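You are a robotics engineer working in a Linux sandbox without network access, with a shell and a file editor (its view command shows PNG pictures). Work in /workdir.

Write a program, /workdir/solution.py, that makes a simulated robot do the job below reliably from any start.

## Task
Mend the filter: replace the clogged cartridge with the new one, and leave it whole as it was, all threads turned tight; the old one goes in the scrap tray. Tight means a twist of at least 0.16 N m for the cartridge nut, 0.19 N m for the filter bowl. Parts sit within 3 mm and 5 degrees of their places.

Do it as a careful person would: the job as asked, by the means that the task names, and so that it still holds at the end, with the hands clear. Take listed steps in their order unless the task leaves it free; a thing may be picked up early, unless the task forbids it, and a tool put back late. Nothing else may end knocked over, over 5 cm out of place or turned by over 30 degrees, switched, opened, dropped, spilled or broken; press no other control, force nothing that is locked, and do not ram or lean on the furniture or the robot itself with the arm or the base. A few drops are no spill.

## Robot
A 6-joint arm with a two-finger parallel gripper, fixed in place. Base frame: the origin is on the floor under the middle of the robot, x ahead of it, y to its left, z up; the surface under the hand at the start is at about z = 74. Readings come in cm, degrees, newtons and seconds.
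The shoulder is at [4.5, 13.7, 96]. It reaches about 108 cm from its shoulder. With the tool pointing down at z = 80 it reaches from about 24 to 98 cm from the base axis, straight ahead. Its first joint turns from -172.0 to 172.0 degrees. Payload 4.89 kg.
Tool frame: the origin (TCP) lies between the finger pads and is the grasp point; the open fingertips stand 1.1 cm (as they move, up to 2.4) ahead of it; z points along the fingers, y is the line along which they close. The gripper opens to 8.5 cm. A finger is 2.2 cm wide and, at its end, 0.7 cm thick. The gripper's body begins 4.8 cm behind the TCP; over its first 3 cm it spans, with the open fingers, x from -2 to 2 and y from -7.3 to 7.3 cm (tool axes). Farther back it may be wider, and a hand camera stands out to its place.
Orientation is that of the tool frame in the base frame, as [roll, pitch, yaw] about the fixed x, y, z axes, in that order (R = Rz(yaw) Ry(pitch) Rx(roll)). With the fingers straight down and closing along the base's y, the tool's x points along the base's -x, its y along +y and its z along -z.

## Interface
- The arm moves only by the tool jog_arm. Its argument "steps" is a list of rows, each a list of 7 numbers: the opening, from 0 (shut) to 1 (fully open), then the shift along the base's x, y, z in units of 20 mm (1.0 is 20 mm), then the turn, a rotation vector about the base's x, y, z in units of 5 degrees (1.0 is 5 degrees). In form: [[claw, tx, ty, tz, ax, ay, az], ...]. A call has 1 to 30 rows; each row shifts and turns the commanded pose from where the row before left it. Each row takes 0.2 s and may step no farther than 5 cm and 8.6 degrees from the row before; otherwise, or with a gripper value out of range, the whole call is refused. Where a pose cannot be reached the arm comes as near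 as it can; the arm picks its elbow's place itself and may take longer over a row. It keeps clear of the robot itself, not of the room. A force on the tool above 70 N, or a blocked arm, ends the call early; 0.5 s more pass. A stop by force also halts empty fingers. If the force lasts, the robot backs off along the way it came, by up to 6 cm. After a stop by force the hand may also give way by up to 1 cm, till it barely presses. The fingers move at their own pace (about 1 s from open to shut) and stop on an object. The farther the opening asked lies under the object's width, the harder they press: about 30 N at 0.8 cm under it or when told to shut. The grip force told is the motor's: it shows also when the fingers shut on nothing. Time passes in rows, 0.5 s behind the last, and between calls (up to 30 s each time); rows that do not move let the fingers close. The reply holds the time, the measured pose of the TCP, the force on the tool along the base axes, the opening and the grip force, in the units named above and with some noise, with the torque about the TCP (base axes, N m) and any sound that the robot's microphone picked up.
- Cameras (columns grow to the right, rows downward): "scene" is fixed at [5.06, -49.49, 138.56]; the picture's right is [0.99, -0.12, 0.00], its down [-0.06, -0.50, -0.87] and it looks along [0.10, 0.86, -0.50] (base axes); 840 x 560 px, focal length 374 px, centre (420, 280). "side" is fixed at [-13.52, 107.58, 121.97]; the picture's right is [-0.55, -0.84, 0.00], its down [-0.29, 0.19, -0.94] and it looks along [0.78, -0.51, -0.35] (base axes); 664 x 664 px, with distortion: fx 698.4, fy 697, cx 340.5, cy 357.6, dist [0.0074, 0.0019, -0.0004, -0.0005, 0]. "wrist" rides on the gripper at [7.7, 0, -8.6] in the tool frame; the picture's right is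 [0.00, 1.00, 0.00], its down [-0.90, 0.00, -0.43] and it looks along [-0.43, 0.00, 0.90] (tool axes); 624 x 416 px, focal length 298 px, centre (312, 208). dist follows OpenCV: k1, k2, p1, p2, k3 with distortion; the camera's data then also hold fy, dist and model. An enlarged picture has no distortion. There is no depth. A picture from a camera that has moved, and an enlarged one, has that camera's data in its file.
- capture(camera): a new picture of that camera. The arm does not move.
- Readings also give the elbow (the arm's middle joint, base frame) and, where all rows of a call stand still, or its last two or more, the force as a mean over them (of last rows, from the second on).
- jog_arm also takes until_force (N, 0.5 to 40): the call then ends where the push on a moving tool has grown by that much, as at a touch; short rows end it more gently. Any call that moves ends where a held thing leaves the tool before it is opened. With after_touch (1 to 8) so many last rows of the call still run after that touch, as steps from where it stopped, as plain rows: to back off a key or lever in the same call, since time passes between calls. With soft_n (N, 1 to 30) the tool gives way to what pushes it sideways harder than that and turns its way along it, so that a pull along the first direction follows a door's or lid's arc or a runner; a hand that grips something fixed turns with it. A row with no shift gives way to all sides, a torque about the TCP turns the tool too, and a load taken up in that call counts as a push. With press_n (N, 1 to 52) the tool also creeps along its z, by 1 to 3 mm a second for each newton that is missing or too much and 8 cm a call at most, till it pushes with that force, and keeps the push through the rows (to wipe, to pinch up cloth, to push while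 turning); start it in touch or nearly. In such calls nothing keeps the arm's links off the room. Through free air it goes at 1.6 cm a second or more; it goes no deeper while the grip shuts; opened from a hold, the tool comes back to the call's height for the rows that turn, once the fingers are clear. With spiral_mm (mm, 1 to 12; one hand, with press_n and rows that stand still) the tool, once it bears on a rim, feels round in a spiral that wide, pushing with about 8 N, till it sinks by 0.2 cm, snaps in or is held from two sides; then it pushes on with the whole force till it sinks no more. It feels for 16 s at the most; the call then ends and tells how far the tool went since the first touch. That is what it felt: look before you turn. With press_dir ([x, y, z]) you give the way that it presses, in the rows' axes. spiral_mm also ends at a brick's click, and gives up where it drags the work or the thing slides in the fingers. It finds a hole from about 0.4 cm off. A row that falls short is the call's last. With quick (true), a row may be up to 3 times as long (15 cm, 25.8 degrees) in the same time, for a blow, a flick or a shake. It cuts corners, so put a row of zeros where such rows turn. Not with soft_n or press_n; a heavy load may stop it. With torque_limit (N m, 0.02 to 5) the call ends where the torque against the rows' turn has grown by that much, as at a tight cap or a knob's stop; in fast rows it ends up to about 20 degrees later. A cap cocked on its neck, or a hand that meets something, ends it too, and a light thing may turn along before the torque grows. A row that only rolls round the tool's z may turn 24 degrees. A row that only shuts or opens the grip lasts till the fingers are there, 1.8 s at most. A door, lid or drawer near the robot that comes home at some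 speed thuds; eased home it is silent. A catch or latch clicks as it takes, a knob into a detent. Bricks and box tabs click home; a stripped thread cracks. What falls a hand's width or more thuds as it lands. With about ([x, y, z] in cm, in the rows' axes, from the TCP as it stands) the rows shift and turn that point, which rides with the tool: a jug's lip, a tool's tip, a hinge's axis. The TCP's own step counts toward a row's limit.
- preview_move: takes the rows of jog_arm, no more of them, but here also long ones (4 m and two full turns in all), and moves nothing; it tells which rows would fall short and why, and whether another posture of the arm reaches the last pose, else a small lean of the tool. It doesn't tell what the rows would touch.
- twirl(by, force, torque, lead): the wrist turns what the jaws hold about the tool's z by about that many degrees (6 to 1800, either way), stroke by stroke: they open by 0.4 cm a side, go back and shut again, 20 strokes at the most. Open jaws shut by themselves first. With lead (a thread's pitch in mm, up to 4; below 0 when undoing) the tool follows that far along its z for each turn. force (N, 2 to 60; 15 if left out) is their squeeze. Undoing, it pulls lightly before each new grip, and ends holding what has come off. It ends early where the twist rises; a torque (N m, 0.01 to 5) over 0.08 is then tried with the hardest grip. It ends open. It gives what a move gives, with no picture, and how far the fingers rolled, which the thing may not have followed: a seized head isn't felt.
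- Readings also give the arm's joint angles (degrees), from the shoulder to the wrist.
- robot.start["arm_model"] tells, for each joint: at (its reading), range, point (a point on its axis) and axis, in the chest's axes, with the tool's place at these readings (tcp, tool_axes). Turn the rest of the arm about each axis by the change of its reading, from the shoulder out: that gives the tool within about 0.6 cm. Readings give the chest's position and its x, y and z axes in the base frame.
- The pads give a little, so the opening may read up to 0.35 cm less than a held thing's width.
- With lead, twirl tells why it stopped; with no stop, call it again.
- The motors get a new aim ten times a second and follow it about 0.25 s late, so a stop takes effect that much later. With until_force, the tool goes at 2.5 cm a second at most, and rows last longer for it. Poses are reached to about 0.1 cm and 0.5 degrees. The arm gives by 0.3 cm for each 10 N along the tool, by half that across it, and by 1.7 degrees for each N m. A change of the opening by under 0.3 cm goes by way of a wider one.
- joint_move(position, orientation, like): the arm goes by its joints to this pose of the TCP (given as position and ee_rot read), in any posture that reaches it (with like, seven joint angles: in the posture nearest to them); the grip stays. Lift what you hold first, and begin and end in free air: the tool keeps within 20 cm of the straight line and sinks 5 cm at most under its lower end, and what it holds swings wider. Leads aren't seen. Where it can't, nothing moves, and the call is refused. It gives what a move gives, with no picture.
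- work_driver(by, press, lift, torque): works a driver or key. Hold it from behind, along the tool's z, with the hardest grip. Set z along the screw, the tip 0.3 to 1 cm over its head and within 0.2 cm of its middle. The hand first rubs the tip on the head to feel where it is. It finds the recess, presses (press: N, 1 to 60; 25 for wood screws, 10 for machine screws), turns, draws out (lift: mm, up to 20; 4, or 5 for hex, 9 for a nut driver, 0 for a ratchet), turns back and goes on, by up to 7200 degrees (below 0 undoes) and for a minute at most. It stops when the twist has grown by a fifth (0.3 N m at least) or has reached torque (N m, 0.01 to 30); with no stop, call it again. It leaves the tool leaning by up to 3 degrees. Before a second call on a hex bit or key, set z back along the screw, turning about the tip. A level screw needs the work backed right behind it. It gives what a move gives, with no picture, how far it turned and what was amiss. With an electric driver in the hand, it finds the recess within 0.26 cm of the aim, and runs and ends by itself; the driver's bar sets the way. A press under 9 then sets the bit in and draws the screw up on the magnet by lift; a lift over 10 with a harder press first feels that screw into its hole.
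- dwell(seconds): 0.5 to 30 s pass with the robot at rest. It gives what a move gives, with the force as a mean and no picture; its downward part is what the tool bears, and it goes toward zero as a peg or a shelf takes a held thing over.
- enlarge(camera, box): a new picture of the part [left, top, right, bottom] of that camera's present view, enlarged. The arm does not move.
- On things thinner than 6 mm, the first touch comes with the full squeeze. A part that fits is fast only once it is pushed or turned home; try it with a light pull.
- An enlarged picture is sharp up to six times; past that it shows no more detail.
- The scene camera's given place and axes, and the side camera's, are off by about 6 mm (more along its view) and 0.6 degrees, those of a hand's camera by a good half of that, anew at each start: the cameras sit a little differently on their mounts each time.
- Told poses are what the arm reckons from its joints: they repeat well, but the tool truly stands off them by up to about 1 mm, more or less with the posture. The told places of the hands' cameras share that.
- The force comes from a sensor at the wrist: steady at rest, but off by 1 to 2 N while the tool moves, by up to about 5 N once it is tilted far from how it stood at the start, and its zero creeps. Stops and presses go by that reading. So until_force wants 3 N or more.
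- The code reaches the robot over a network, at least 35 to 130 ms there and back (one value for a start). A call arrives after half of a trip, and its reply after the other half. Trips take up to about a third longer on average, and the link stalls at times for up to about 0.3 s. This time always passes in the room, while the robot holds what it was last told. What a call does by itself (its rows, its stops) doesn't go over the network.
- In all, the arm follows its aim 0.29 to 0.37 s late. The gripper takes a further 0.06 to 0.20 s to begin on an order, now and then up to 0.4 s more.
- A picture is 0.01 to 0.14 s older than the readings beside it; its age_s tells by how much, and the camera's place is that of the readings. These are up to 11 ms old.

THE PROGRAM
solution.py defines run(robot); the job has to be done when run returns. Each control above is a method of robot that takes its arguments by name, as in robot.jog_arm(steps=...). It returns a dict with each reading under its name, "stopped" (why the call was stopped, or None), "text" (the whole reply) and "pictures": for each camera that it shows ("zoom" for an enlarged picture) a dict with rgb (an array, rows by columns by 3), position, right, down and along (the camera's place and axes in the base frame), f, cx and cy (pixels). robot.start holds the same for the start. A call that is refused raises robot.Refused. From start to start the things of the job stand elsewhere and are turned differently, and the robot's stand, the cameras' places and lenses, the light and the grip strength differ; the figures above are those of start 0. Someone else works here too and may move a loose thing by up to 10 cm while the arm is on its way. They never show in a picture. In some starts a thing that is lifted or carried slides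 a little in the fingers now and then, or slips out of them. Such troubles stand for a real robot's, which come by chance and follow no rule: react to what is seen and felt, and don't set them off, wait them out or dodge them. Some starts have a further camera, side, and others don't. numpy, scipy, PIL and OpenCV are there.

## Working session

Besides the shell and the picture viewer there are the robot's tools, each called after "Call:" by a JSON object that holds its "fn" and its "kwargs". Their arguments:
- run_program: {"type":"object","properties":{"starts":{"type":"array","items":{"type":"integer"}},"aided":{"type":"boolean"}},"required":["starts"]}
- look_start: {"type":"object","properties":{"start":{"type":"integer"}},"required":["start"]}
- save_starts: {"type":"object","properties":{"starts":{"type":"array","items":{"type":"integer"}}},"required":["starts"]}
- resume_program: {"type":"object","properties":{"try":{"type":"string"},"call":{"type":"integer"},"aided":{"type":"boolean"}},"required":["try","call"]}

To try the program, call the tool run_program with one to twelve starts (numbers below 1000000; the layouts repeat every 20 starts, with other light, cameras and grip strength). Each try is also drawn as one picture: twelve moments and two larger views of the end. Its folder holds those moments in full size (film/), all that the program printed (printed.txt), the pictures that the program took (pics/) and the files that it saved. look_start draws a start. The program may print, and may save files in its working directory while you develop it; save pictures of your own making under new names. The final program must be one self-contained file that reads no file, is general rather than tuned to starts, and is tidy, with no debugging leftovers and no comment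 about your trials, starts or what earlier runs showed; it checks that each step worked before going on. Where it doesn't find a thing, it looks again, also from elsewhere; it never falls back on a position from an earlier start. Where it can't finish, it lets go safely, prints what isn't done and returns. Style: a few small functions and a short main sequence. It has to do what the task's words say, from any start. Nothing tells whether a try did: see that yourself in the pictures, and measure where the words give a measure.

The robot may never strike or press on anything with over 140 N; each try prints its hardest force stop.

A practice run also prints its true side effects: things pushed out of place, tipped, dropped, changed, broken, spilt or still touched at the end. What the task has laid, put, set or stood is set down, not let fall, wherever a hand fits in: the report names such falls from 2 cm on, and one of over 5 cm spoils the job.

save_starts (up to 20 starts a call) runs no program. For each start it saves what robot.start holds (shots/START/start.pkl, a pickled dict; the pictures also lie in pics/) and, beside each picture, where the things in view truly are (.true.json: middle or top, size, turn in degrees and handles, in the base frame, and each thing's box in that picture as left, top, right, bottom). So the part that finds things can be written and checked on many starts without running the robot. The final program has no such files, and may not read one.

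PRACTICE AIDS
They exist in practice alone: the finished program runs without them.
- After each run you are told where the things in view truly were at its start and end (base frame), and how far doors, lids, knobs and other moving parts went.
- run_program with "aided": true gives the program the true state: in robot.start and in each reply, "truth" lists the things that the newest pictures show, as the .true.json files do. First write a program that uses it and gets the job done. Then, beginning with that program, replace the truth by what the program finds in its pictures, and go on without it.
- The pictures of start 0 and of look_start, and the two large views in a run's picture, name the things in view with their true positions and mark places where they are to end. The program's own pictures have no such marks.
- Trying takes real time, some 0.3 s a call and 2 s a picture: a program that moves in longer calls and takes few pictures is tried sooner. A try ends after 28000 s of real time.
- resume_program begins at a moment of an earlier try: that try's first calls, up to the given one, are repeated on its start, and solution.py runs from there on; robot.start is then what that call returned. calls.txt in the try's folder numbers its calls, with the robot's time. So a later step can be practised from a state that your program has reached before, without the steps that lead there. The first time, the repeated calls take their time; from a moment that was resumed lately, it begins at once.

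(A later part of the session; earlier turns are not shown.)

Call:
{"fn": "resume_program", "kwargs": {"try": "003_start0", "call": 14, "aided": true}}

```text
start 0: the program ran to its end; ended at 167 s after 28 calls; force stops 0; side effects: vf bowl is still touched; picture: runs/004_start0/film.png
truly, at the start (base frame, cm): new cartridge middle [59.7, 44.3, 76.7], turned 164.0 degrees; cartridge nut middle [62.9, 55.9, 83.8], turned -45.0 degrees; filter bowl middle [62.9, 55.9, 81.8], turned -45.0 degrees; clogged cartridge middle [62.9, 55.9, 80.1], turned -45.0 degrees; scrap top [52.3, 76.4, 74.4], turned -42.0 degrees
truly, at the end (base frame, cm): new cartridge middle [59.7, 44.3, 76.7], turned 164.0 degrees; cartridge nut middle [62.9, 55.9, 83.8], turned -45.0 degrees; filter bowl middle [62.9, 55.9, 82.4], turned -166.0 degrees; clogged cartridge middle [62.9, 55.9, 80.1], turned -45.0 degrees; scrap top [52.3, 76.4, 74.4], turned -42.0 degrees; scrap tray middle [52.3, 76.4, 75.7], turned -42.0 degrees; leaflet middle [69.6, 93.4, 87.3], turned -43.0 degrees
 6 at its end (1 is at the shoulder); short by 0.1 cm and 6.0 degrees)']
[pull] t=156.8 p=[62.89, 55.8, 84.73] rot=[179.1, 0.2, 30.8] F=[9.6, -19.3, -1.3] T=[0.64, 0.23, -0.01] w=5.57 g=29.3 j6=-175.7 stop=None
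      ['mean force: [10.72, -19.58, -1.65]']
        new cartridge [59.7, 44.3, 76.7] 164.0 0 [74.0, 79.5]
        cartridge nut [62.9, 55.9, 83.8] -45.0 0 [82.9, 84.7]
        filter bowl [62.9, 55.9, 82.4] -166.0 0 [77.9, 86.8]
        clogged cartridge [62.9, 55.9, 80.1] -45.0 0 [77.4, 82.9]
[back] t=158.4 p=[62.88, 55.8, 84.73] rot=[179.0, 0.2, 30.8] F=[9.2, -17.9, 0.5] T=[0.16, -0.11, 0.02] w=5.57 g=29.4 j6=-175.7 stop=None
      ['mean force: [10.49, -19.39, 1.29]']
[turn] t=159.4 p=[62.88, 55.8, 84.72] rot=[178.8, 0.2, 30.9] F=[8.2, -22.5, 1.7] T=[0.57, -0.16, 0.0] w=5.57 g=29.9 j6=-175.7 stop=None
      ['out of reach, approached as far as the arm can: row 1 (row 1: joint 6 at its end (1 is at the shoulder); short by 0.1 cm and 6.0 degrees)']
[pull] t=161.0 p=[62.88, 55.8, 84.72] rot=[178.8, 0.4, 30.9] F=[8.5, -25.1, 1.1] T=[0.49, 0.54, -0.09] w=5.57 g=29.7 j6=-175.7 stop=None
      ['mean force: [9.44, -23.39, -0.76]']
        new cartridge [59.7, 44.3, 76.7] 164.0 0 [74.0, 79.5]
        cartridge nut [62.9, 55.9, 83.8] -45.0 0 [82.9, 84.7]
        filter bowl [62.9, 55.9, 82.4] -166.0 0 [77.9, 86.8]
        clogged cartridge [62.9, 55.9, 80.1] -45.0 0 [77.4, 82.9]
FREE?
[back] t=162.6 p=[62.88, 55.8, 84.72] rot=[178.8, 0.4, 30.9] F=[10.3, -24.3, 2.3] T=[0.09, 0.46, -0.08] w=5.57 g=29.9 j6=-175.7 stop=None
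      ['mean force: [9.31, -23.61, 2.0]']
[turn] t=163.6 p=[62.88, 55.81, 84.71] rot=[178.7, 0.3, 31.0] F=[12.9, -24.9, 1.1] T=[-0.02, 0.24, -0.02] w=5.57 g=29.6 j6=-175.7 stop=None
      ['out of reach, approached as far as the arm can: row 1 (row 1: joint 6 at its end (1 is at the shoulder); short by 0.1 cm and 6.0 degrees)']
[pull] t=165.2 p=[62.87, 55.8, 84.72] rot=[178.7, 0.1, 31.0] F=[13.2, -27.9, -0.3] T=[0.68, 0.83, -0.08] w=5.57 g=29.8 j6=-175.8 stop=None
      ['mean force: [12.75, -26.12, -1.42]']
        new cartridge [59.7, 44.3, 76.7] 164.0 0 [74.0, 79.5]
        cartridge nut [62.9, 55.9, 83.8] -45.0 0 [82.9, 84.7]
        filter bowl [62.9, 55.9, 82.4] -166.0 0 [77.9, 86.8]
        clogged cartridge [62.9, 55.9, 80.1] -45.0 0 [77.4, 82.9]
FREE?
[back] t=166.8 p=[62.87, 55.8, 84.71] rot=[178.7, 0.0, 31.0] F=[13.1, -24.5, -0.3] T=[0.08, -0.07, 0.0] w=5.57 g=29.7 j6=-175.7 stop=None
      ['mean force: [12.12, -26.0, 1.06]']
```

```bash
cd /workdir; cat runs/004*/printed.txt | grep -v -e cartridge | cut -c1-170
```

```text
[go] t=130.1 p=[62.85, 55.99, 84.66] rot=[179.9, 0.6, 30.0] F=[0.2, 0.0, -0.3] T=[-0.01, 0.04, 0.0] w=6.96 g=0.0 j6=-175.1 stop=None
      ['out of reach, approached as far as the arm can: row 14 (row 14: joint 6 at its end (1 is at the shoulder); short by 0.1 cm and 5.0 degrees)']
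[grip] t=132.2 p=[62.96, 55.81, 84.77] rot=[179.6, 0.2, 30.4] F=[5.2, -0.8, 1.0] T=[-0.31, 0.04, 0.03] w=5.57 g=29.1 j6=-175.5 stop=None
      ['mean force: [3.77, -1.79, 1.05]']
[dwell] t=133.3 p=[62.96, 55.81, 84.77] rot=[179.6, 0.2, 30.4] F=[5.4, -1.0, 1.1] T=[-0.28, 0.05, 0.04] w=5.57 g=29.3 j6=-175.5 stop=None
      ['mean force: [5.26, -0.92, 1.13]']
[turn] t=134.3 p=[62.96, 55.81, 84.77] rot=[179.6, 0.2, 30.4] F=[4.1, -4.7, 1.5] T=[0.01, 0.06, 0.01] w=5.57 g=29.1 j6=-175.5 stop=None
      ['out of reach, approached as far as the arm can: row 1 (row 1: joint 6 at its end (1 is at the shoulder); short by 0.1 cm and 6.0 degrees)']
[pull] t=135.9 p=[62.95, 55.82, 84.77] rot=[179.5, 0.2, 30.3] F=[5.4, -6.9, -0.5] T=[0.24, 0.21, -0.03] w=5.57 g=28.8 j6=-175.4 stop=None
      ['mean force: [4.0, -4.53, -0.51]']
        filter bowl [62.9, 55.9, 82.4] -165.0 0 [77.9, 86.8]
FREE?
[back] t=137.5 p=[62.95, 55.81, 84.76] rot=[179.5, 0.2, 30.3] F=[4.9, -4.4, 2.3] T=[-0.33, -0.09, 0.03] w=5.57 g=29.6 j6=-175.4 stop=None
      ['mean force: [4.33, -5.07, 2.22]']
[turn] t=138.5 p=[62.95, 55.82, 84.76] rot=[179.4, 0.2, 30.3] F=[5.7, -8.0, 2.2] T=[-0.36, -0.36, 0.03] w=5.57 g=29.9 j6=-175.4 stop=None
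      ['out of reach, approached as far as the arm can: row 1 (row 1: joint 6 at its end (1 is at the shoulder); short by 0.1 cm and 6.0 degrees)']
[pull] t=140.1 p=[62.95, 55.81, 84.76] rot=[179.4, 0.2, 30.3] F=[4.8, -5.4, -0.3] T=[0.02, 0.03, 0.02] w=5.57 g=29.3 j6=-175.3 stop=None
      ['mean force: [6.26, -7.6, 0.43]']
        filter bowl [62.9, 55.9, 82.4] -165.0 0 [78.0, 86.8]
FREE?
[back] t=141.7 p=[62.94, 55.82, 84.75] rot=[179.3, 0.2, 30.3] F=[4.6, -6.9, 1.7] T=[0.15, 0.12, -0.03] w=5.57 g=30.2 j6=-175.3 stop=None
      ['mean force: [5.85, -7.99, 1.56]']
[turn] t=142.6 p=[62.93, 55.82, 84.75] rot=[179.2, 0.2, 30.6] F=[6.9, -9.4, 1.6] T=[-0.21, -0.18, 0.03] w=5.57 g=29.8 j6=-175.6 stop=None
      ['out of reach, approached as far as the arm can: row 1 (row 1: joint 6 at its end (1 is at the shoulder); short by 0.1 cm and 6.0 degrees)']
[pull] t=144.2 p=[62.92, 55.81, 84.75] rot=[179.2, 0.2, 30.6] F=[9.5, -13.0, -0.6] T=[0.37, 0.32, -0.05] w=5.57 g=29.7 j6=-175.6 stop=None
      ['mean force: [7.69, -10.62, -1.72]']
        filter bowl [62.9, 55.9, 82.4] -165.0 0 [77.9, 86.8]
[back] t=145.8 p=[62.91, 55.81, 84.75] rot=[179.1, 0.2, 30.6] F=[7.0, -10.4, 1.3] T=[0.52, 0.32, -0.02] w=5.57 g=29.1 j6=-175.6 stop=None
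      ['mean force: [7.35, -11.14, 1.4]']
[turn] t=146.8 p=[62.91, 55.81, 84.75] rot=[179.1, 0.2, 30.6] F=[5.9, -12.0, 0.9] T=[0.16, -0.07, 0.03] w=5.57 g=29.5 j6=-175.5 stop=None
      ['out of reach, approached as far as the arm can: row 1 (row 1: joint 6 at its end (1 is at the shoulder); short by 0.1 cm and 6.0 degrees)']
[pull] t=148.4 p=[62.91, 55.8, 84.75] rot=[179.2, 0.2, 30.6] F=[5.8, -10.9, -1.8] T=[0.3, 0.04, 0.02] w=5.57 g=29.4 j6=-175.6 stop=None
      ['mean force: [7.17, -12.71, -1.45]']
        filter bowl [62.9, 55.9, 82.4] -166.0 0 [77.9, 86.8]
FREE?
[back] t=150.0 p=[62.91, 55.81, 84.74] rot=[179.1, 0.2, 30.6] F=[7.4, -12.9, 0.9] T=[-0.34, -0.1, 0.01] w=5.57 g=29.8 j6=-175.6 stop=None
      ['mean force: [6.84, -13.68, 1.87]']
[turn] t=151.1 p=[62.9, 55.81, 84.73] rot=[179.0, 0.2, 30.8] F=[9.0, -18.5, 2.2] T=[-0.04, 0.17, -0.05] w=5.57 g=30.1 j6=-175.7 stop=None
      ['out of reach, approached as far as the arm can: row 1 (row 1: joint 6 at its end (1 is at the shoulder); short by 0.1 cm and 6.0 degrees)']
[pull] t=152.6 p=[62.9, 55.81, 84.74] rot=[179.1, 0.2, 30.8] F=[9.5, -14.5, -4.1] T=[-0.16, -0.24, 0.03] w=5.57 g=29.7 j6=-175.8 stop=None
      ['mean force: [8.64, -16.31, -2.02]']
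        filter bowl [62.9, 55.9, 82.4] -166.0 0 [77.9, 86.8]
[back] t=154.2 p=[62.9, 55.81, 84.73] rot=[179.0, 0.2, 30.8] F=[7.9, -17.9, 2.2] T=[0.76, 0.35, -0.02] w=5.57 g=29.5 j6=-175.7 stop=None
      ['mean force: [8.77, -16.65, 1.49]']
[turn] t=155.3 p=[62.89, 55.81, 84.73] rot=[179.0, 0.2, 30.8] F=[10.0, -21.6, 4.1] T=[0.51, 0.52, -0.06] w=5.57 g=29.5 j6=-175.7 stop=None
      ['out of reach, approached as far as the arm can: row 1 (row 1: joint 6 at its end (1 is at the shoulder); short by 0.1 cm and 6.0 degrees)']
[pull] t=156.8 p=[62.89, 55.8, 84.73] rot=[179.1, 0.2, 30.8] F=[9.6, -19.3, -1.3] T=[0.64, 0.23, -0.01] w=5.57 g=29.3 j6=-175.7 stop=None
      ['mean force: [10.72, -19.58, -1.65]']
        filter bowl [62.9, 55.9, 82.4] -166.0 0 [77.9, 86.8]
[back] t=158.4 p=[62.88, 55.8, 84.73] rot=[179.0, 0.2, 30.8] F=[9.2, -17.9, 0.5] T=[0.16, -0.11, 0.02] w=5.57 g=29.4 j6=-175.7 stop=None
      ['mean force: [10.49, -19.39, 1.29]']
[turn] t=159.4 p=[62.88, 55.8, 84.72] rot=[178.8, 0.2, 30.9] F=[8.2, -22.5, 1.7] T=[0.57, -0.16, 0.0] w=5.57 g=29.9 j6=-175.7 stop=None
      ['out of reach, approached as far as the arm can: row 1 (row 1: joint 6 at its end (1 is at the shoulder); short by 0.1 cm and 6.0 degrees)']
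[pull] t=161.0 p=[62.88, 55.8, 84.72] rot=[178.8, 0.4, 30.9] F=[8.5, -25.1, 1.1] T=[0.49, 0.54, -0.09] w=5.57 g=29.7 j6=-175.7 stop=None
      ['mean force: [9.44, -23.39, -0.76]']
        filter bowl [62.9, 55.9, 82.4] -166.0 0 [77.9, 86.8]
FREE?
[back] t=162.6 p=[62.88, 55.8, 84.72] rot=[178.8, 0.4, 30.9] F=[10.3, -24.3, 2.3] T=[0.09, 0.46, -0.08] w=5.57 g=29.9 j6=-175.7 stop=None
      ['mean force: [9.31, -23.61, 2.0]']
[turn] t=163.6 p=[62.88, 55.81, 84.71] rot=[178.7, 0.3, 31.0] F=[12.9, -24.9, 1.1] T=[-0.02, 0.24, -0.02] w=5.57 g=29.6 j6=-175.7 stop=None
      ['out of reach, approached as far as the arm can: row 1 (row 1: joint 6 at its end (1 is at the shoulder); short by 0.1 cm and 6.0 degrees)']
[pull] t=165.2 p=[62.87, 55.8, 84.72] rot=[178.7, 0.1, 31.0] F=[13.2, -27.9, -0.3] T=[0.68, 0.83, -0.08] w=5.57 g=29.8 j6=-175.8 stop=None
      ['mean force: [12.75, -26.12, -1.42]']
        filter bowl [62.9, 55.9, 82.4] -166.0 0 [77.9, 86.8]
FREE?
[back] t=166.8 p=[62.87, 55.8, 84.71] rot=[178.7, 0.0, 31.0] F=[13.1, -24.5, -0.3] T=[0.08, -0.07, 0.0] w=5.57 g=29.7 j6=-175.7 stop=None
      ['mean force: [12.12, -26.0, 1.06]']
```

```bash
cd /workdir; cat > lib.py <<'E'
import numpy as np, cv2, pickle
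from scipy.spatial.transform import Rotation as Rot
LOG=open('log.txt','w',buffering=1)
def L(*a): print(*a,file=LOG)
def down(yaw, tilt=0.0):
    return Rot.from_euler('z', yaw, degrees=True) * Rot.from_euler('y', -tilt, degrees=True) * Rot.from_euler('y', 180, degrees=True)
SKIP=("joints allow a turn about the tool's z of",'time_s','position','ee_rot','force','torque','gripper_width','grasp_force','joint angles','elbow','chest position','chest axes','mean force')
class Arm:
    def __init__(s, robot):
        s.robot = robot; s.r = robot.start; s.claw = min(1,s.r['gripper_width']/8.5) if s.r['grasp_force']<2 else 0.0
    @property
    def p(s): return np.array(s.r['position'], float)
    @property
    def R(s): return Rot.from_euler('xyz', s.r['ee_rot'], degrees=True)
    @property
    def yaw(s):
        j=s.r['joint angles']; y=j[0]-j[6]; x=s.R.apply([-1,0,0]); e=np.degrees(np.arctan2(x[1],x[0]))
        return y+(e-y+180)%360-180
    @property
    def F(s): return np.array(s.r.get('mean force',s.r['force']),float)
    def log(s, tag):
        r=s.r; z=s.R.apply([0,0,1])*57.3
        extra=[l[:150] for l in r['text'].split('\n') if l.split(':')[0] not in SKIP]
        L(f"{tag} t{r['time_s']} p{r['position']} lean{z[0]:.1f},{z[1]:.1f} yaw{s.yaw:.1f} F{np.round(s.F,1).tolist()} Tz{r['torque'][2]} w{r['gripper_width']} g{r['grasp_force']:.0f}", *extra)
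    def jog(s, rows, tag='jog', **kw):
        s.r = s.robot.jog_arm(steps=[[float(v) for v in r] for r in rows], **kw)
        if tag: s.log(tag)
        return s.r
    def go(s, p=None, yaw=None, claw=None, step=3.0, tag='go', hold=0, **kw):
        if claw is not None: s.claw = claw
        d = np.zeros(3) if p is None else np.array(p, float) - s.p
        w = np.zeros(3)
        if yaw is not None:
            w = (down(s.yaw) * s.R.inv()).as_rotvec(degrees=True); 
            dy = yaw - s.yaw
        else: dy=0
        n = int(max(1, np.ceil(np.linalg.norm(d) / step), np.ceil(abs(dy) / 8)))
        rows = [[s.claw, *(d / n / 2), 0,0,dy/n/5] for _ in range(n)] + [[s.claw,0,0,0,0,0,0]]*hold
        rows[0][4:6]=(w[:2]/5).tolist()
        for i in range(0, len(rows), 30):
            s.jog(rows[i:i+30], tag, **kw)
            if s.r['stopped']: break
        return s.r
    def rel(s, d=(0,0,0), turn=0, n=1, hold=3, tag='rel', **kw):
        return s.jog([[s.claw,*(np.array(d)/2/n),0,0,turn/5/n]]*n+[[s.claw,0,0,0,0,0,0]]*hold, tag, **kw)
    def grip(s, claw):
        s.claw = claw
        return s.jog([[claw,0,0,0,0,0,0]], 'grip')
    def twirl(s, **kw):
        s.r = s.robot.twirl(**kw); s.log('twirl '+str(list(kw.values()))); s.claw=min(1,s.r['gripper_width']/8.5) if s.r['grasp_force']<2 else 0; return s.r
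    def dwell(s, t=0.5):
        s.r = s.robot.dwell(seconds=t); s.log('dwell'); return s.r
def things(r):
    return {t['name']: t for t in r['truth']}
def tr(r,*names):
    for n,t in things(r).items():
        if any(k in n for k in names): L('       ',n,t['centre'],t['yaw'],t['tilt'],t['foot_top_z'])
E
cat > e4.py <<'E'
def run(robot):
    a = Arm(robot)
    a.go([62.9,55.9,96], 45, hold=2)
    for i in range(3): a.rel(tag='still')
    for i in range(4): a.rel([0,0,-1],tag='z-1')
    for i in range(4): a.rel([0.03,0,0],tag='x+.03')
    for i in range(4): a.rel(turn=40,n=5,tag='turn')
    for i in range(4): a.rel(turn=-40,n=2,tag='turn')
    for i in range(5): a.go([62.9,55.9,92], 45, hold=0)
    for i in range(4): a.rel([0,0,3*(-1)**i],n=3,tag='z')
    for c in (0.8,0.6,0.4,0.3,0.2,0): a.grip(c)
E
cat lib.py e4.py > solution.py
```

```text
(no output)
```

Call:
{"fn": "run_program", "kwargs": {"starts": [0], "aided": true}}

```text
start 0: the program ran to its end; ended at 60 s after 35 calls; force stops 0; side effects: none; picture: runs/005_start0/film.png
truly, at the start (base frame, cm): new cartridge middle [59.7, 44.3, 76.7], turned 164.0 degrees; cartridge nut middle [62.9, 55.9, 83.8], turned -45.0 degrees; filter bowl middle [62.9, 55.9, 81.8], turned -45.0 degrees; clogged cartridge middle [62.9, 55.9, 80.1], turned -45.0 degrees; scrap top [52.3, 76.4, 74.4], turned -42.0 degrees
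truly, at the end (base frame, cm): new cartridge middle [59.7, 44.3, 76.7], turned 164.0 degrees; cartridge nut middle [62.9, 55.9, 83.8], turned -45.0 degrees; filter bowl middle [62.9, 55.9, 81.8], turned -45.0 degrees; clogged cartridge middle [62.9, 55.9, 80.1], turned -45.0 degrees; scrap top [52.3, 76.4, 74.4], turned -42.0 degrees; scrap tray middle [52.3, 76.4, 75.7], turned -42.0 degrees; leaflet middle [69.6, 93.4, 87.3], turned -43.0 degrees
```

```bash
cd /workdir; cat runs/005*/log.txt
```

```text
go t4.0 p[62.94, 55.95, 95.98] lean-0.2,0.1 yaw45.0 F[-0.2, 0.1, -0.2] Tz0.01 w8.53 g0
still t5.6 p[62.94, 55.94, 95.99] lean-0.2,0.1 yaw45.0 F[-0.2, -0.2, -0.6] Tz0.01 w8.53 g0
still t7.2 p[62.94, 55.94, 95.99] lean-0.2,0.1 yaw45.0 F[-0.2, -0.4, -0.7] Tz0.01 w8.53 g0
still t8.8 p[62.94, 55.94, 95.99] lean-0.2,0.1 yaw45.0 F[-0.2, -0.6, -0.8] Tz0.0 w8.53 g0
z-1 t10.4 p[62.92, 55.92, 95.0] lean-0.2,0.1 yaw45.0 F[-0.4, -0.8, 0.9] Tz0.01 w8.53 g0
z-1 t12.0 p[62.94, 55.92, 94.0] lean-0.2,0.1 yaw45.0 F[0.5, -0.6, 0.0] Tz0.0 w8.53 g0
z-1 t13.6 p[62.92, 55.95, 93.02] lean-0.2,0.1 yaw45.0 F[-0.1, -0.9, 0.4] Tz0.02 w8.53 g0
z-1 t15.2 p[62.95, 55.95, 92.03] lean-0.2,0.1 yaw45.0 F[-0.1, 0.2, 0.8] Tz0.02 w8.53 g0
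x+.03 t16.8 p[62.95, 55.95, 92.03] lean-0.2,0.1 yaw45.0 F[0.0, 0.1, 0.8] Tz0.01 w8.53 g0
x+.03 t18.4 p[62.95, 55.95, 92.03] lean-0.2,0.1 yaw45.0 F[0.1, -0.0, 0.9] Tz0.01 w8.53 g0
x+.03 t20.0 p[63.05, 55.93, 92.02] lean-0.2,0.1 yaw45.0 F[-0.0, 0.0, 0.4] Tz0.01 w8.53 g0
x+.03 t21.6 p[63.05, 55.94, 92.02] lean-0.2,0.1 yaw45.0 F[-0.2, -0.1, 0.6] Tz0.01 w8.53 g0
turn t24.0 p[63.04, 55.93, 92.02] lean-0.2,-0.2 yaw85.0 F[0.4, -0.9, -0.1] Tz0.0 w8.53 g0
turn t26.4 p[63.04, 55.95, 92.0] lean-0.1,0.0 yaw124.9 F[0.0, -0.3, 0.3] Tz0.01 w8.53 g0
turn t28.8 p[63.04, 55.95, 92.0] lean-0.1,-0.2 yaw164.7 F[0.4, -0.4, -0.4] Tz0.0 w8.53 g0
turn t31.2 p[63.03, 55.97, 91.99] lean0.0,-0.0 yaw205.1 F[0.1, -0.6, 0.3] Tz0.01 w8.53 g0
turn t33.0 p[63.03, 55.97, 91.99] lean0.0,0.1 yaw165.2 F[0.1, -0.5, -0.1] Tz0.0 w8.53 g0
turn t34.8 p[63.03, 55.97, 91.99] lean0.1,0.2 yaw125.2 F[-0.0, -0.3, 0.1] Tz0.0 w8.53 g0
turn t36.6 p[63.03, 55.97, 91.99] lean0.2,0.1 yaw85.1 F[-0.0, -1.0, 0.3] Tz-0.01 w8.53 g0
turn t38.4 p[63.03, 55.96, 91.99] lean0.3,-0.0 yaw44.9 F[-0.3, -0.2, 0.1] Tz0.0 w8.53 g0
go t39.4 p[62.91, 55.86, 91.99] lean-0.2,0.1 yaw44.9 F[-0.4, 0.4, -0.3] Tz-0.01 w8.53 g0
go t40.4 p[62.92, 55.86, 91.98] lean-0.2,0.1 yaw44.9 F[-0.2, 1.0, -0.2] Tz0.0 w8.53 g0
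go t41.4 p[62.92, 55.94, 91.99] lean0.3,0.0 yaw45.4 F[0.2, 0.5, -0.7] Tz0.0 w8.53 g0
go t42.3 p[62.81, 55.9, 92.01] lean-0.2,0.1 yaw44.9 F[0.9, -0.4, -0.3] Tz0.0 w8.53 g0
go t43.3 p[62.92, 55.93, 92.0] lean0.1,-0.4 yaw44.9 F[-0.2, -0.1, 0.1] Tz0.0 w8.53 g0
z t45.4 p[62.93, 55.94, 95.0] lean-0.0,-0.3 yaw44.9 F[0.3, -0.6, -1.0] Tz0.0 w8.53 g0
z t47.3 p[62.94, 55.93, 92.07] lean-0.0,-0.3 yaw44.9 F[0.6, 0.2, 0.5] Tz0.01 w8.53 g0
z t49.3 p[62.93, 55.95, 95.05] lean-0.0,-0.3 yaw44.9 F[0.2, -0.5, -0.7] Tz-0.02 w8.53 g0
z t51.3 p[62.93, 55.94, 92.07] lean-0.0,-0.3 yaw44.9 F[-0.1, -0.4, 0.7] Tz0.0 w8.53 g0
grip t52.7 p[62.93, 55.95, 92.07] lean-0.0,-0.3 yaw44.9 F[-0.0, -0.7, 0.9] Tz0.01 w6.84 g0
grip t54.1 p[62.93, 55.95, 92.07] lean-0.0,-0.3 yaw44.9 F[0.2, -0.7, 1.0] Tz-0.01 w5.13 g0
grip t55.5 p[62.93, 55.95, 92.07] lean-0.0,-0.3 yaw44.9 F[0.0, -0.9, 1.2] Tz-0.02 w3.45 g0
grip t56.7 p[62.93, 55.94, 92.07] lean-0.0,-0.3 yaw44.9 F[-0.0, -0.7, 1.2] Tz-0.01 w2.52 g0
grip t58.1 p[62.93, 55.95, 92.07] lean-0.0,-0.3 yaw44.9 F[0.1, -0.8, 1.1] Tz-0.01 w1.71 g0
grip t59.5 p[62.93, 55.95, 92.07] lean-0.0,-0.3 yaw44.9 F[0.1, -0.9, 1.3] Tz0.0 w0.0 g22
```

```bash
cd /workdir; cat > e3.py <<'E'
def run(robot):
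    a = Arm(robot)
    a.claw=0.82
    a.go([62.97,55.82,84.6], -90, hold=2)
    a.grip(0.55)
    for i in range(8):
        a.rel([0,0,0.2/360*30],turn=30,n=5,tag='turn',torque_limit=0.6)
        a.rel([0,0,0.3],tag='pull'); tr(a.r,'bowl')
        a.rel([0,0,-0.3],tag='back')
    robot.enlarge(camera='side', box=[290,320,450,460])
E
cat lib.py e3.py > solution.py
```

```text
(no output)
```

Call:
{"fn": "resume_program", "kwargs": {"try": "003_start0", "call": 14, "aided": true}}

```text
start 0: the program ran to its end; ended at 180 s after 27 calls; force stops 0; side effects: vf bowl is still touched; picture: runs/006_start0/film.png
truly, at the start (base frame, cm): new cartridge middle [59.7, 44.3, 76.7], turned 164.0 degrees; cartridge nut middle [62.9, 55.9, 83.8], turned -45.0 degrees; filter bowl middle [62.9, 55.9, 81.8], turned -45.0 degrees; clogged cartridge middle [62.9, 55.9, 80.1], turned -45.0 degrees; scrap top [52.3, 76.4, 74.4], turned -42.0 degrees
truly, at the end (base frame, cm): new cartridge middle [59.7, 44.3, 76.7], turned 164.0 degrees; cartridge nut middle [62.9, 55.9, 83.8], turned -45.0 degrees; filter bowl middle [62.9, 55.9, 82.4], turned 74.0 degrees; clogged cartridge middle [62.9, 55.9, 80.1], turned -45.0 degrees; scrap top [52.3, 76.4, 74.4], turned -42.0 degrees; scrap tray middle [52.3, 76.4, 75.7], turned -42.0 degrees; leaflet middle [69.6, 93.4, 87.3], turned -43.0 degrees
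```

```bash
cd /workdir; cat runs/006*/log.txt
```

```text
go t132.7 p[62.98, 55.84, 84.65] lean-0.1,0.1 yaw-90.0 F[-0.0, -0.1, -0.1] Tz0.0 w6.96 g0
grip t134.7 p[63.01, 55.84, 84.68] lean-0.1,0.1 yaw-89.9 F[0.2, -0.6, -0.2] Tz0.0 w5.45 g26
turn t137.1 p[63.0, 55.84, 84.7] lean-0.1,-0.1 yaw-60.0 F[0.3, -0.2, 0.6] Tz-0.02 w5.45 g27
pull t138.7 p[63.0, 55.84, 84.7] lean-0.1,-0.1 yaw-60.0 F[0.9, -0.1, -6.5] Tz-0.02 w5.45 g26
        filter bowl [62.9, 55.9, 82.4] -135.0 0 [78.0, 86.8]
back t140.3 p[63.0, 55.84, 84.7] lean-0.1,-0.1 yaw-60.0 F[-0.3, -1.0, 0.9] Tz-0.01 w5.45 g25
turn t142.7 p[63.02, 55.86, 84.72] lean-0.1,-0.1 yaw-30.1 F[-0.3, -0.5, -0.5] Tz-0.02 w5.45 g26
pull t144.3 p[63.02, 55.86, 84.73] lean-0.1,-0.1 yaw-30.1 F[0.0, -0.5, -7.3] Tz-0.01 w5.45 g25
        filter bowl [62.9, 55.9, 82.4] -105.0 0 [78.0, 86.8]
back t145.9 p[63.02, 55.86, 84.73] lean-0.1,-0.1 yaw-30.1 F[-1.2, -1.5, -0.6] Tz-0.01 w5.45 g26
turn t148.3 p[63.01, 55.85, 84.74] lean0.1,-0.1 yaw-0.2 F[0.3, 0.4, -0.5] Tz-0.02 w5.45 g26
pull t149.9 p[63.01, 55.85, 84.75] lean0.1,-0.1 yaw-0.2 F[0.8, 0.9, -5.1] Tz-0.01 w5.45 g26
        filter bowl [62.9, 55.9, 82.4] -75.0 0 [78.0, 86.8]
back t151.5 p[63.01, 55.85, 84.75] lean0.1,-0.1 yaw-0.2 F[-0.2, 0.3, -0.4] Tz0.0 w5.45 g26
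turn t153.9 p[63.01, 55.84, 84.76] lean0.2,-0.1 yaw29.9 F[0.6, -0.1, 2.3] Tz-0.04 w5.45 g25
pull t155.5 p[63.01, 55.84, 84.76] lean0.2,-0.1 yaw29.9 F[1.2, 0.4, -4.6] Tz0.02 w5.45 g26
        filter bowl [62.9, 55.9, 82.4] -45.0 0 [78.0, 86.8]
back t157.1 p[63.01, 55.84, 84.76] lean0.2,-0.1 yaw29.9 F[0.1, -0.4, 0.8] Tz0.03 w5.45 g26
turn t159.5 p[63.02, 55.84, 84.76] lean0.2,-0.1 yaw60.0 F[0.4, 0.4, 2.7] Tz-0.02 w5.45 g26
pull t161.1 p[63.02, 55.81, 84.96] lean0.2,-0.1 yaw60.0 F[0.6, -0.4, -0.2] Tz-0.01 w5.45 g26
        filter bowl [62.9, 55.9, 82.6] -15.0 0 [78.2, 87.0]
back t162.7 p[63.02, 55.83, 84.76] lean0.2,-0.1 yaw60.0 F[0.4, -0.0, 1.6] Tz0.01 w5.45 g26
turn t165.1 p[63.01, 55.83, 84.76] lean0.2,-0.0 yaw89.9 F[0.6, -0.7, 2.7] Tz-0.01 w5.45 g26
pull t166.6 p[63.01, 55.84, 84.94] lean0.2,-0.0 yaw89.8 F[0.6, -0.6, -0.1] Tz0.0 w5.45 g26
        filter bowl [62.9, 55.9, 82.6] 15.0 0 [78.2, 87.0]
back t168.2 p[63.0, 55.83, 84.76] lean0.2,-0.0 yaw89.8 F[0.4, -0.5, 1.6] Tz0.01 w5.45 g26
turn t170.6 p[62.99, 55.84, 84.76] lean0.2,0.1 yaw120.1 F[0.3, -0.6, 2.8] Tz-0.02 w5.45 g26
pull t172.2 p[62.99, 55.84, 84.94] lean0.2,0.1 yaw120.0 F[0.8, -0.7, -0.6] Tz-0.01 w5.45 g25
        filter bowl [62.9, 55.9, 82.6] 45.0 0 [78.2, 87.0]
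back t173.8 p[63.02, 55.85, 84.74] lean0.2,0.1 yaw120.0 F[0.3, -0.4, 1.4] Tz0.0 w5.45 g26
turn t176.2 p[63.02, 55.85, 84.74] lean0.2,0.1 yaw149.8 F[0.1, -0.2, 2.3] Tz-0.01 w5.45 g26
pull t177.8 p[63.02, 55.84, 84.92] lean0.2,0.1 yaw149.8 F[0.1, -0.1, -1.5] Tz0.0 w5.45 g25
        filter bowl [62.9, 55.9, 82.6] 74.0 0 [78.2, 87.0]
back t179.4 p[63.02, 55.85, 84.75] lean0.2,0.1 yaw149.8 F[-0.1, -0.3, 0.7] Tz0.01 w5.45 g26
```

```bash
cd /workdir; cat >> lib.py <<'E'
def centre(a, xy, z, w, yaws):
    xy=np.array(xy,float)
    for y in yaws:
        a.go([*xy,z], y, claw=min(1,(w+1.5)/8.5), hold=1)
        a.grip((w-0.9)/8.5)
        xy=a.p[:2]
        a.grip(min(1,(w+1.5)/8.5))
    return xy
def unscrew(a, xy, z, w, pitch, name):
    y0=a.r['joint angles'][0]
    for k in range(8):
        a.go([*xy,z], y0-150, hold=1)
        a.grip((w-0.9)/8.5)
        for i in range(2):
            a.rel([0,0,pitch/360*150],turn=150,n=20,tag='turn',torque_limit=0.8); tr(a.r,name)
        z0=a.p[2]
        a.rel([0,0,0.3],tag='pull'); tr(a.r,name)
        if a.p[2]-z0>0.12: return
        a.rel([0,0,-0.3],tag='back')
        a.grip(min(1,(w+1.5)/8.5))
        z+=pitch*300/360
def setdown(a, xy, z, w, name, yaw=45, high=97):
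    a.go([*a.p[:2],high], step=1.5); tr(a.r,name)
    a.go([*xy,high], yaw)
    a.go([*xy,z+1], hold=2); tr(a.r,name)
    a.rel([0,0,-2],n=20,hold=0,until_force=4,tag='touch'); tr(a.r,name)
    a.grip(min(1,(w+2)/8.5))
    a.go([*xy,high-5]); tr(a.r,name)
E
cat > e5.py <<'E'
def run(robot):
    a = Arm(robot)
    F = np.array([62.9,55.9]); u=np.array([1,1])/2**.5; v=np.array([-1,1])/2**.5
    a.go([*F,96], 45, hold=2)
    F=centre(a,F,83.8,5.5,[45,-45,-135+10]); L('F',F)
    unscrew(a,F,83.8,5.5,0.2,'bowl')
    setdown(a,F-u*14+v*8,80.4,5.5,'bowl')
    a.go([*F,92], 45, claw=0.5)
    robot.capture(camera='wrist'); robot.enlarge(camera='side', box=[290,340,410,460])
    a.go([*F,85.5], 45, claw=0.5)
    robot.capture(camera='wrist')
    unscrew(a,F,85.5,2.5,0.1,'nut')
    setdown(a,F+v*-12,76.6,2.5,'nut',high=92)
    a.go([*F,92], 45, claw=0.65)
    robot.capture(camera='wrist'); robot.enlarge(camera='side', box=[290,340,410,460])
    a.go([*F,82], 45, hold=1)
    a.grip(2.6/8.5)
    robot.capture(camera='wrist')
    setdown(a,[52.3,76.4],79,3.4,'clog',high=93,yaw=48)
    a.go([*F,92], 45, claw=1)
    robot.capture(camera='wrist'); robot.enlarge(camera='side', box=[290,340,410,460])
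E
cat lib.py e5.py > solution.py
```

```text
(no output)
```

Call:
{"fn": "run_program", "kwargs": {"starts": [0], "aided": true}}

```text
start 0: the program ran to its end; ended at 386 s after 132 calls; force stops 0; side effects: none; picture: runs/007_start0/film.png
truly, at the start (base frame, cm): new cartridge middle [59.7, 44.3, 76.7], turned 164.0 degrees; cartridge nut middle [62.9, 55.9, 83.8], turned -45.0 degrees; filter bowl middle [62.9, 55.9, 81.8], turned -45.0 degrees; clogged cartridge middle [62.9, 55.9, 80.1], turned -45.0 degrees; scrap top [52.3, 76.4, 74.4], turned -42.0 degrees
truly, at the end (base frame, cm): new cartridge middle [59.7, 44.3, 76.7], turned 164.0 degrees; cartridge nut middle [71.5, 47.5, 74.9], turned 60.0 degrees; filter bowl middle [47.4, 51.7, 78.4], turned -64.0 degrees; clogged cartridge middle [52.2, 76.4, 77.1], turned -50.0 degrees; scrap top [52.3, 76.4, 74.4], turned -42.0 degrees; scrap tray middle [52.3, 76.4, 75.7], turned -42.0 degrees; leaflet middle [69.6, 93.4, 87.3], turned -43.0 degrees
```

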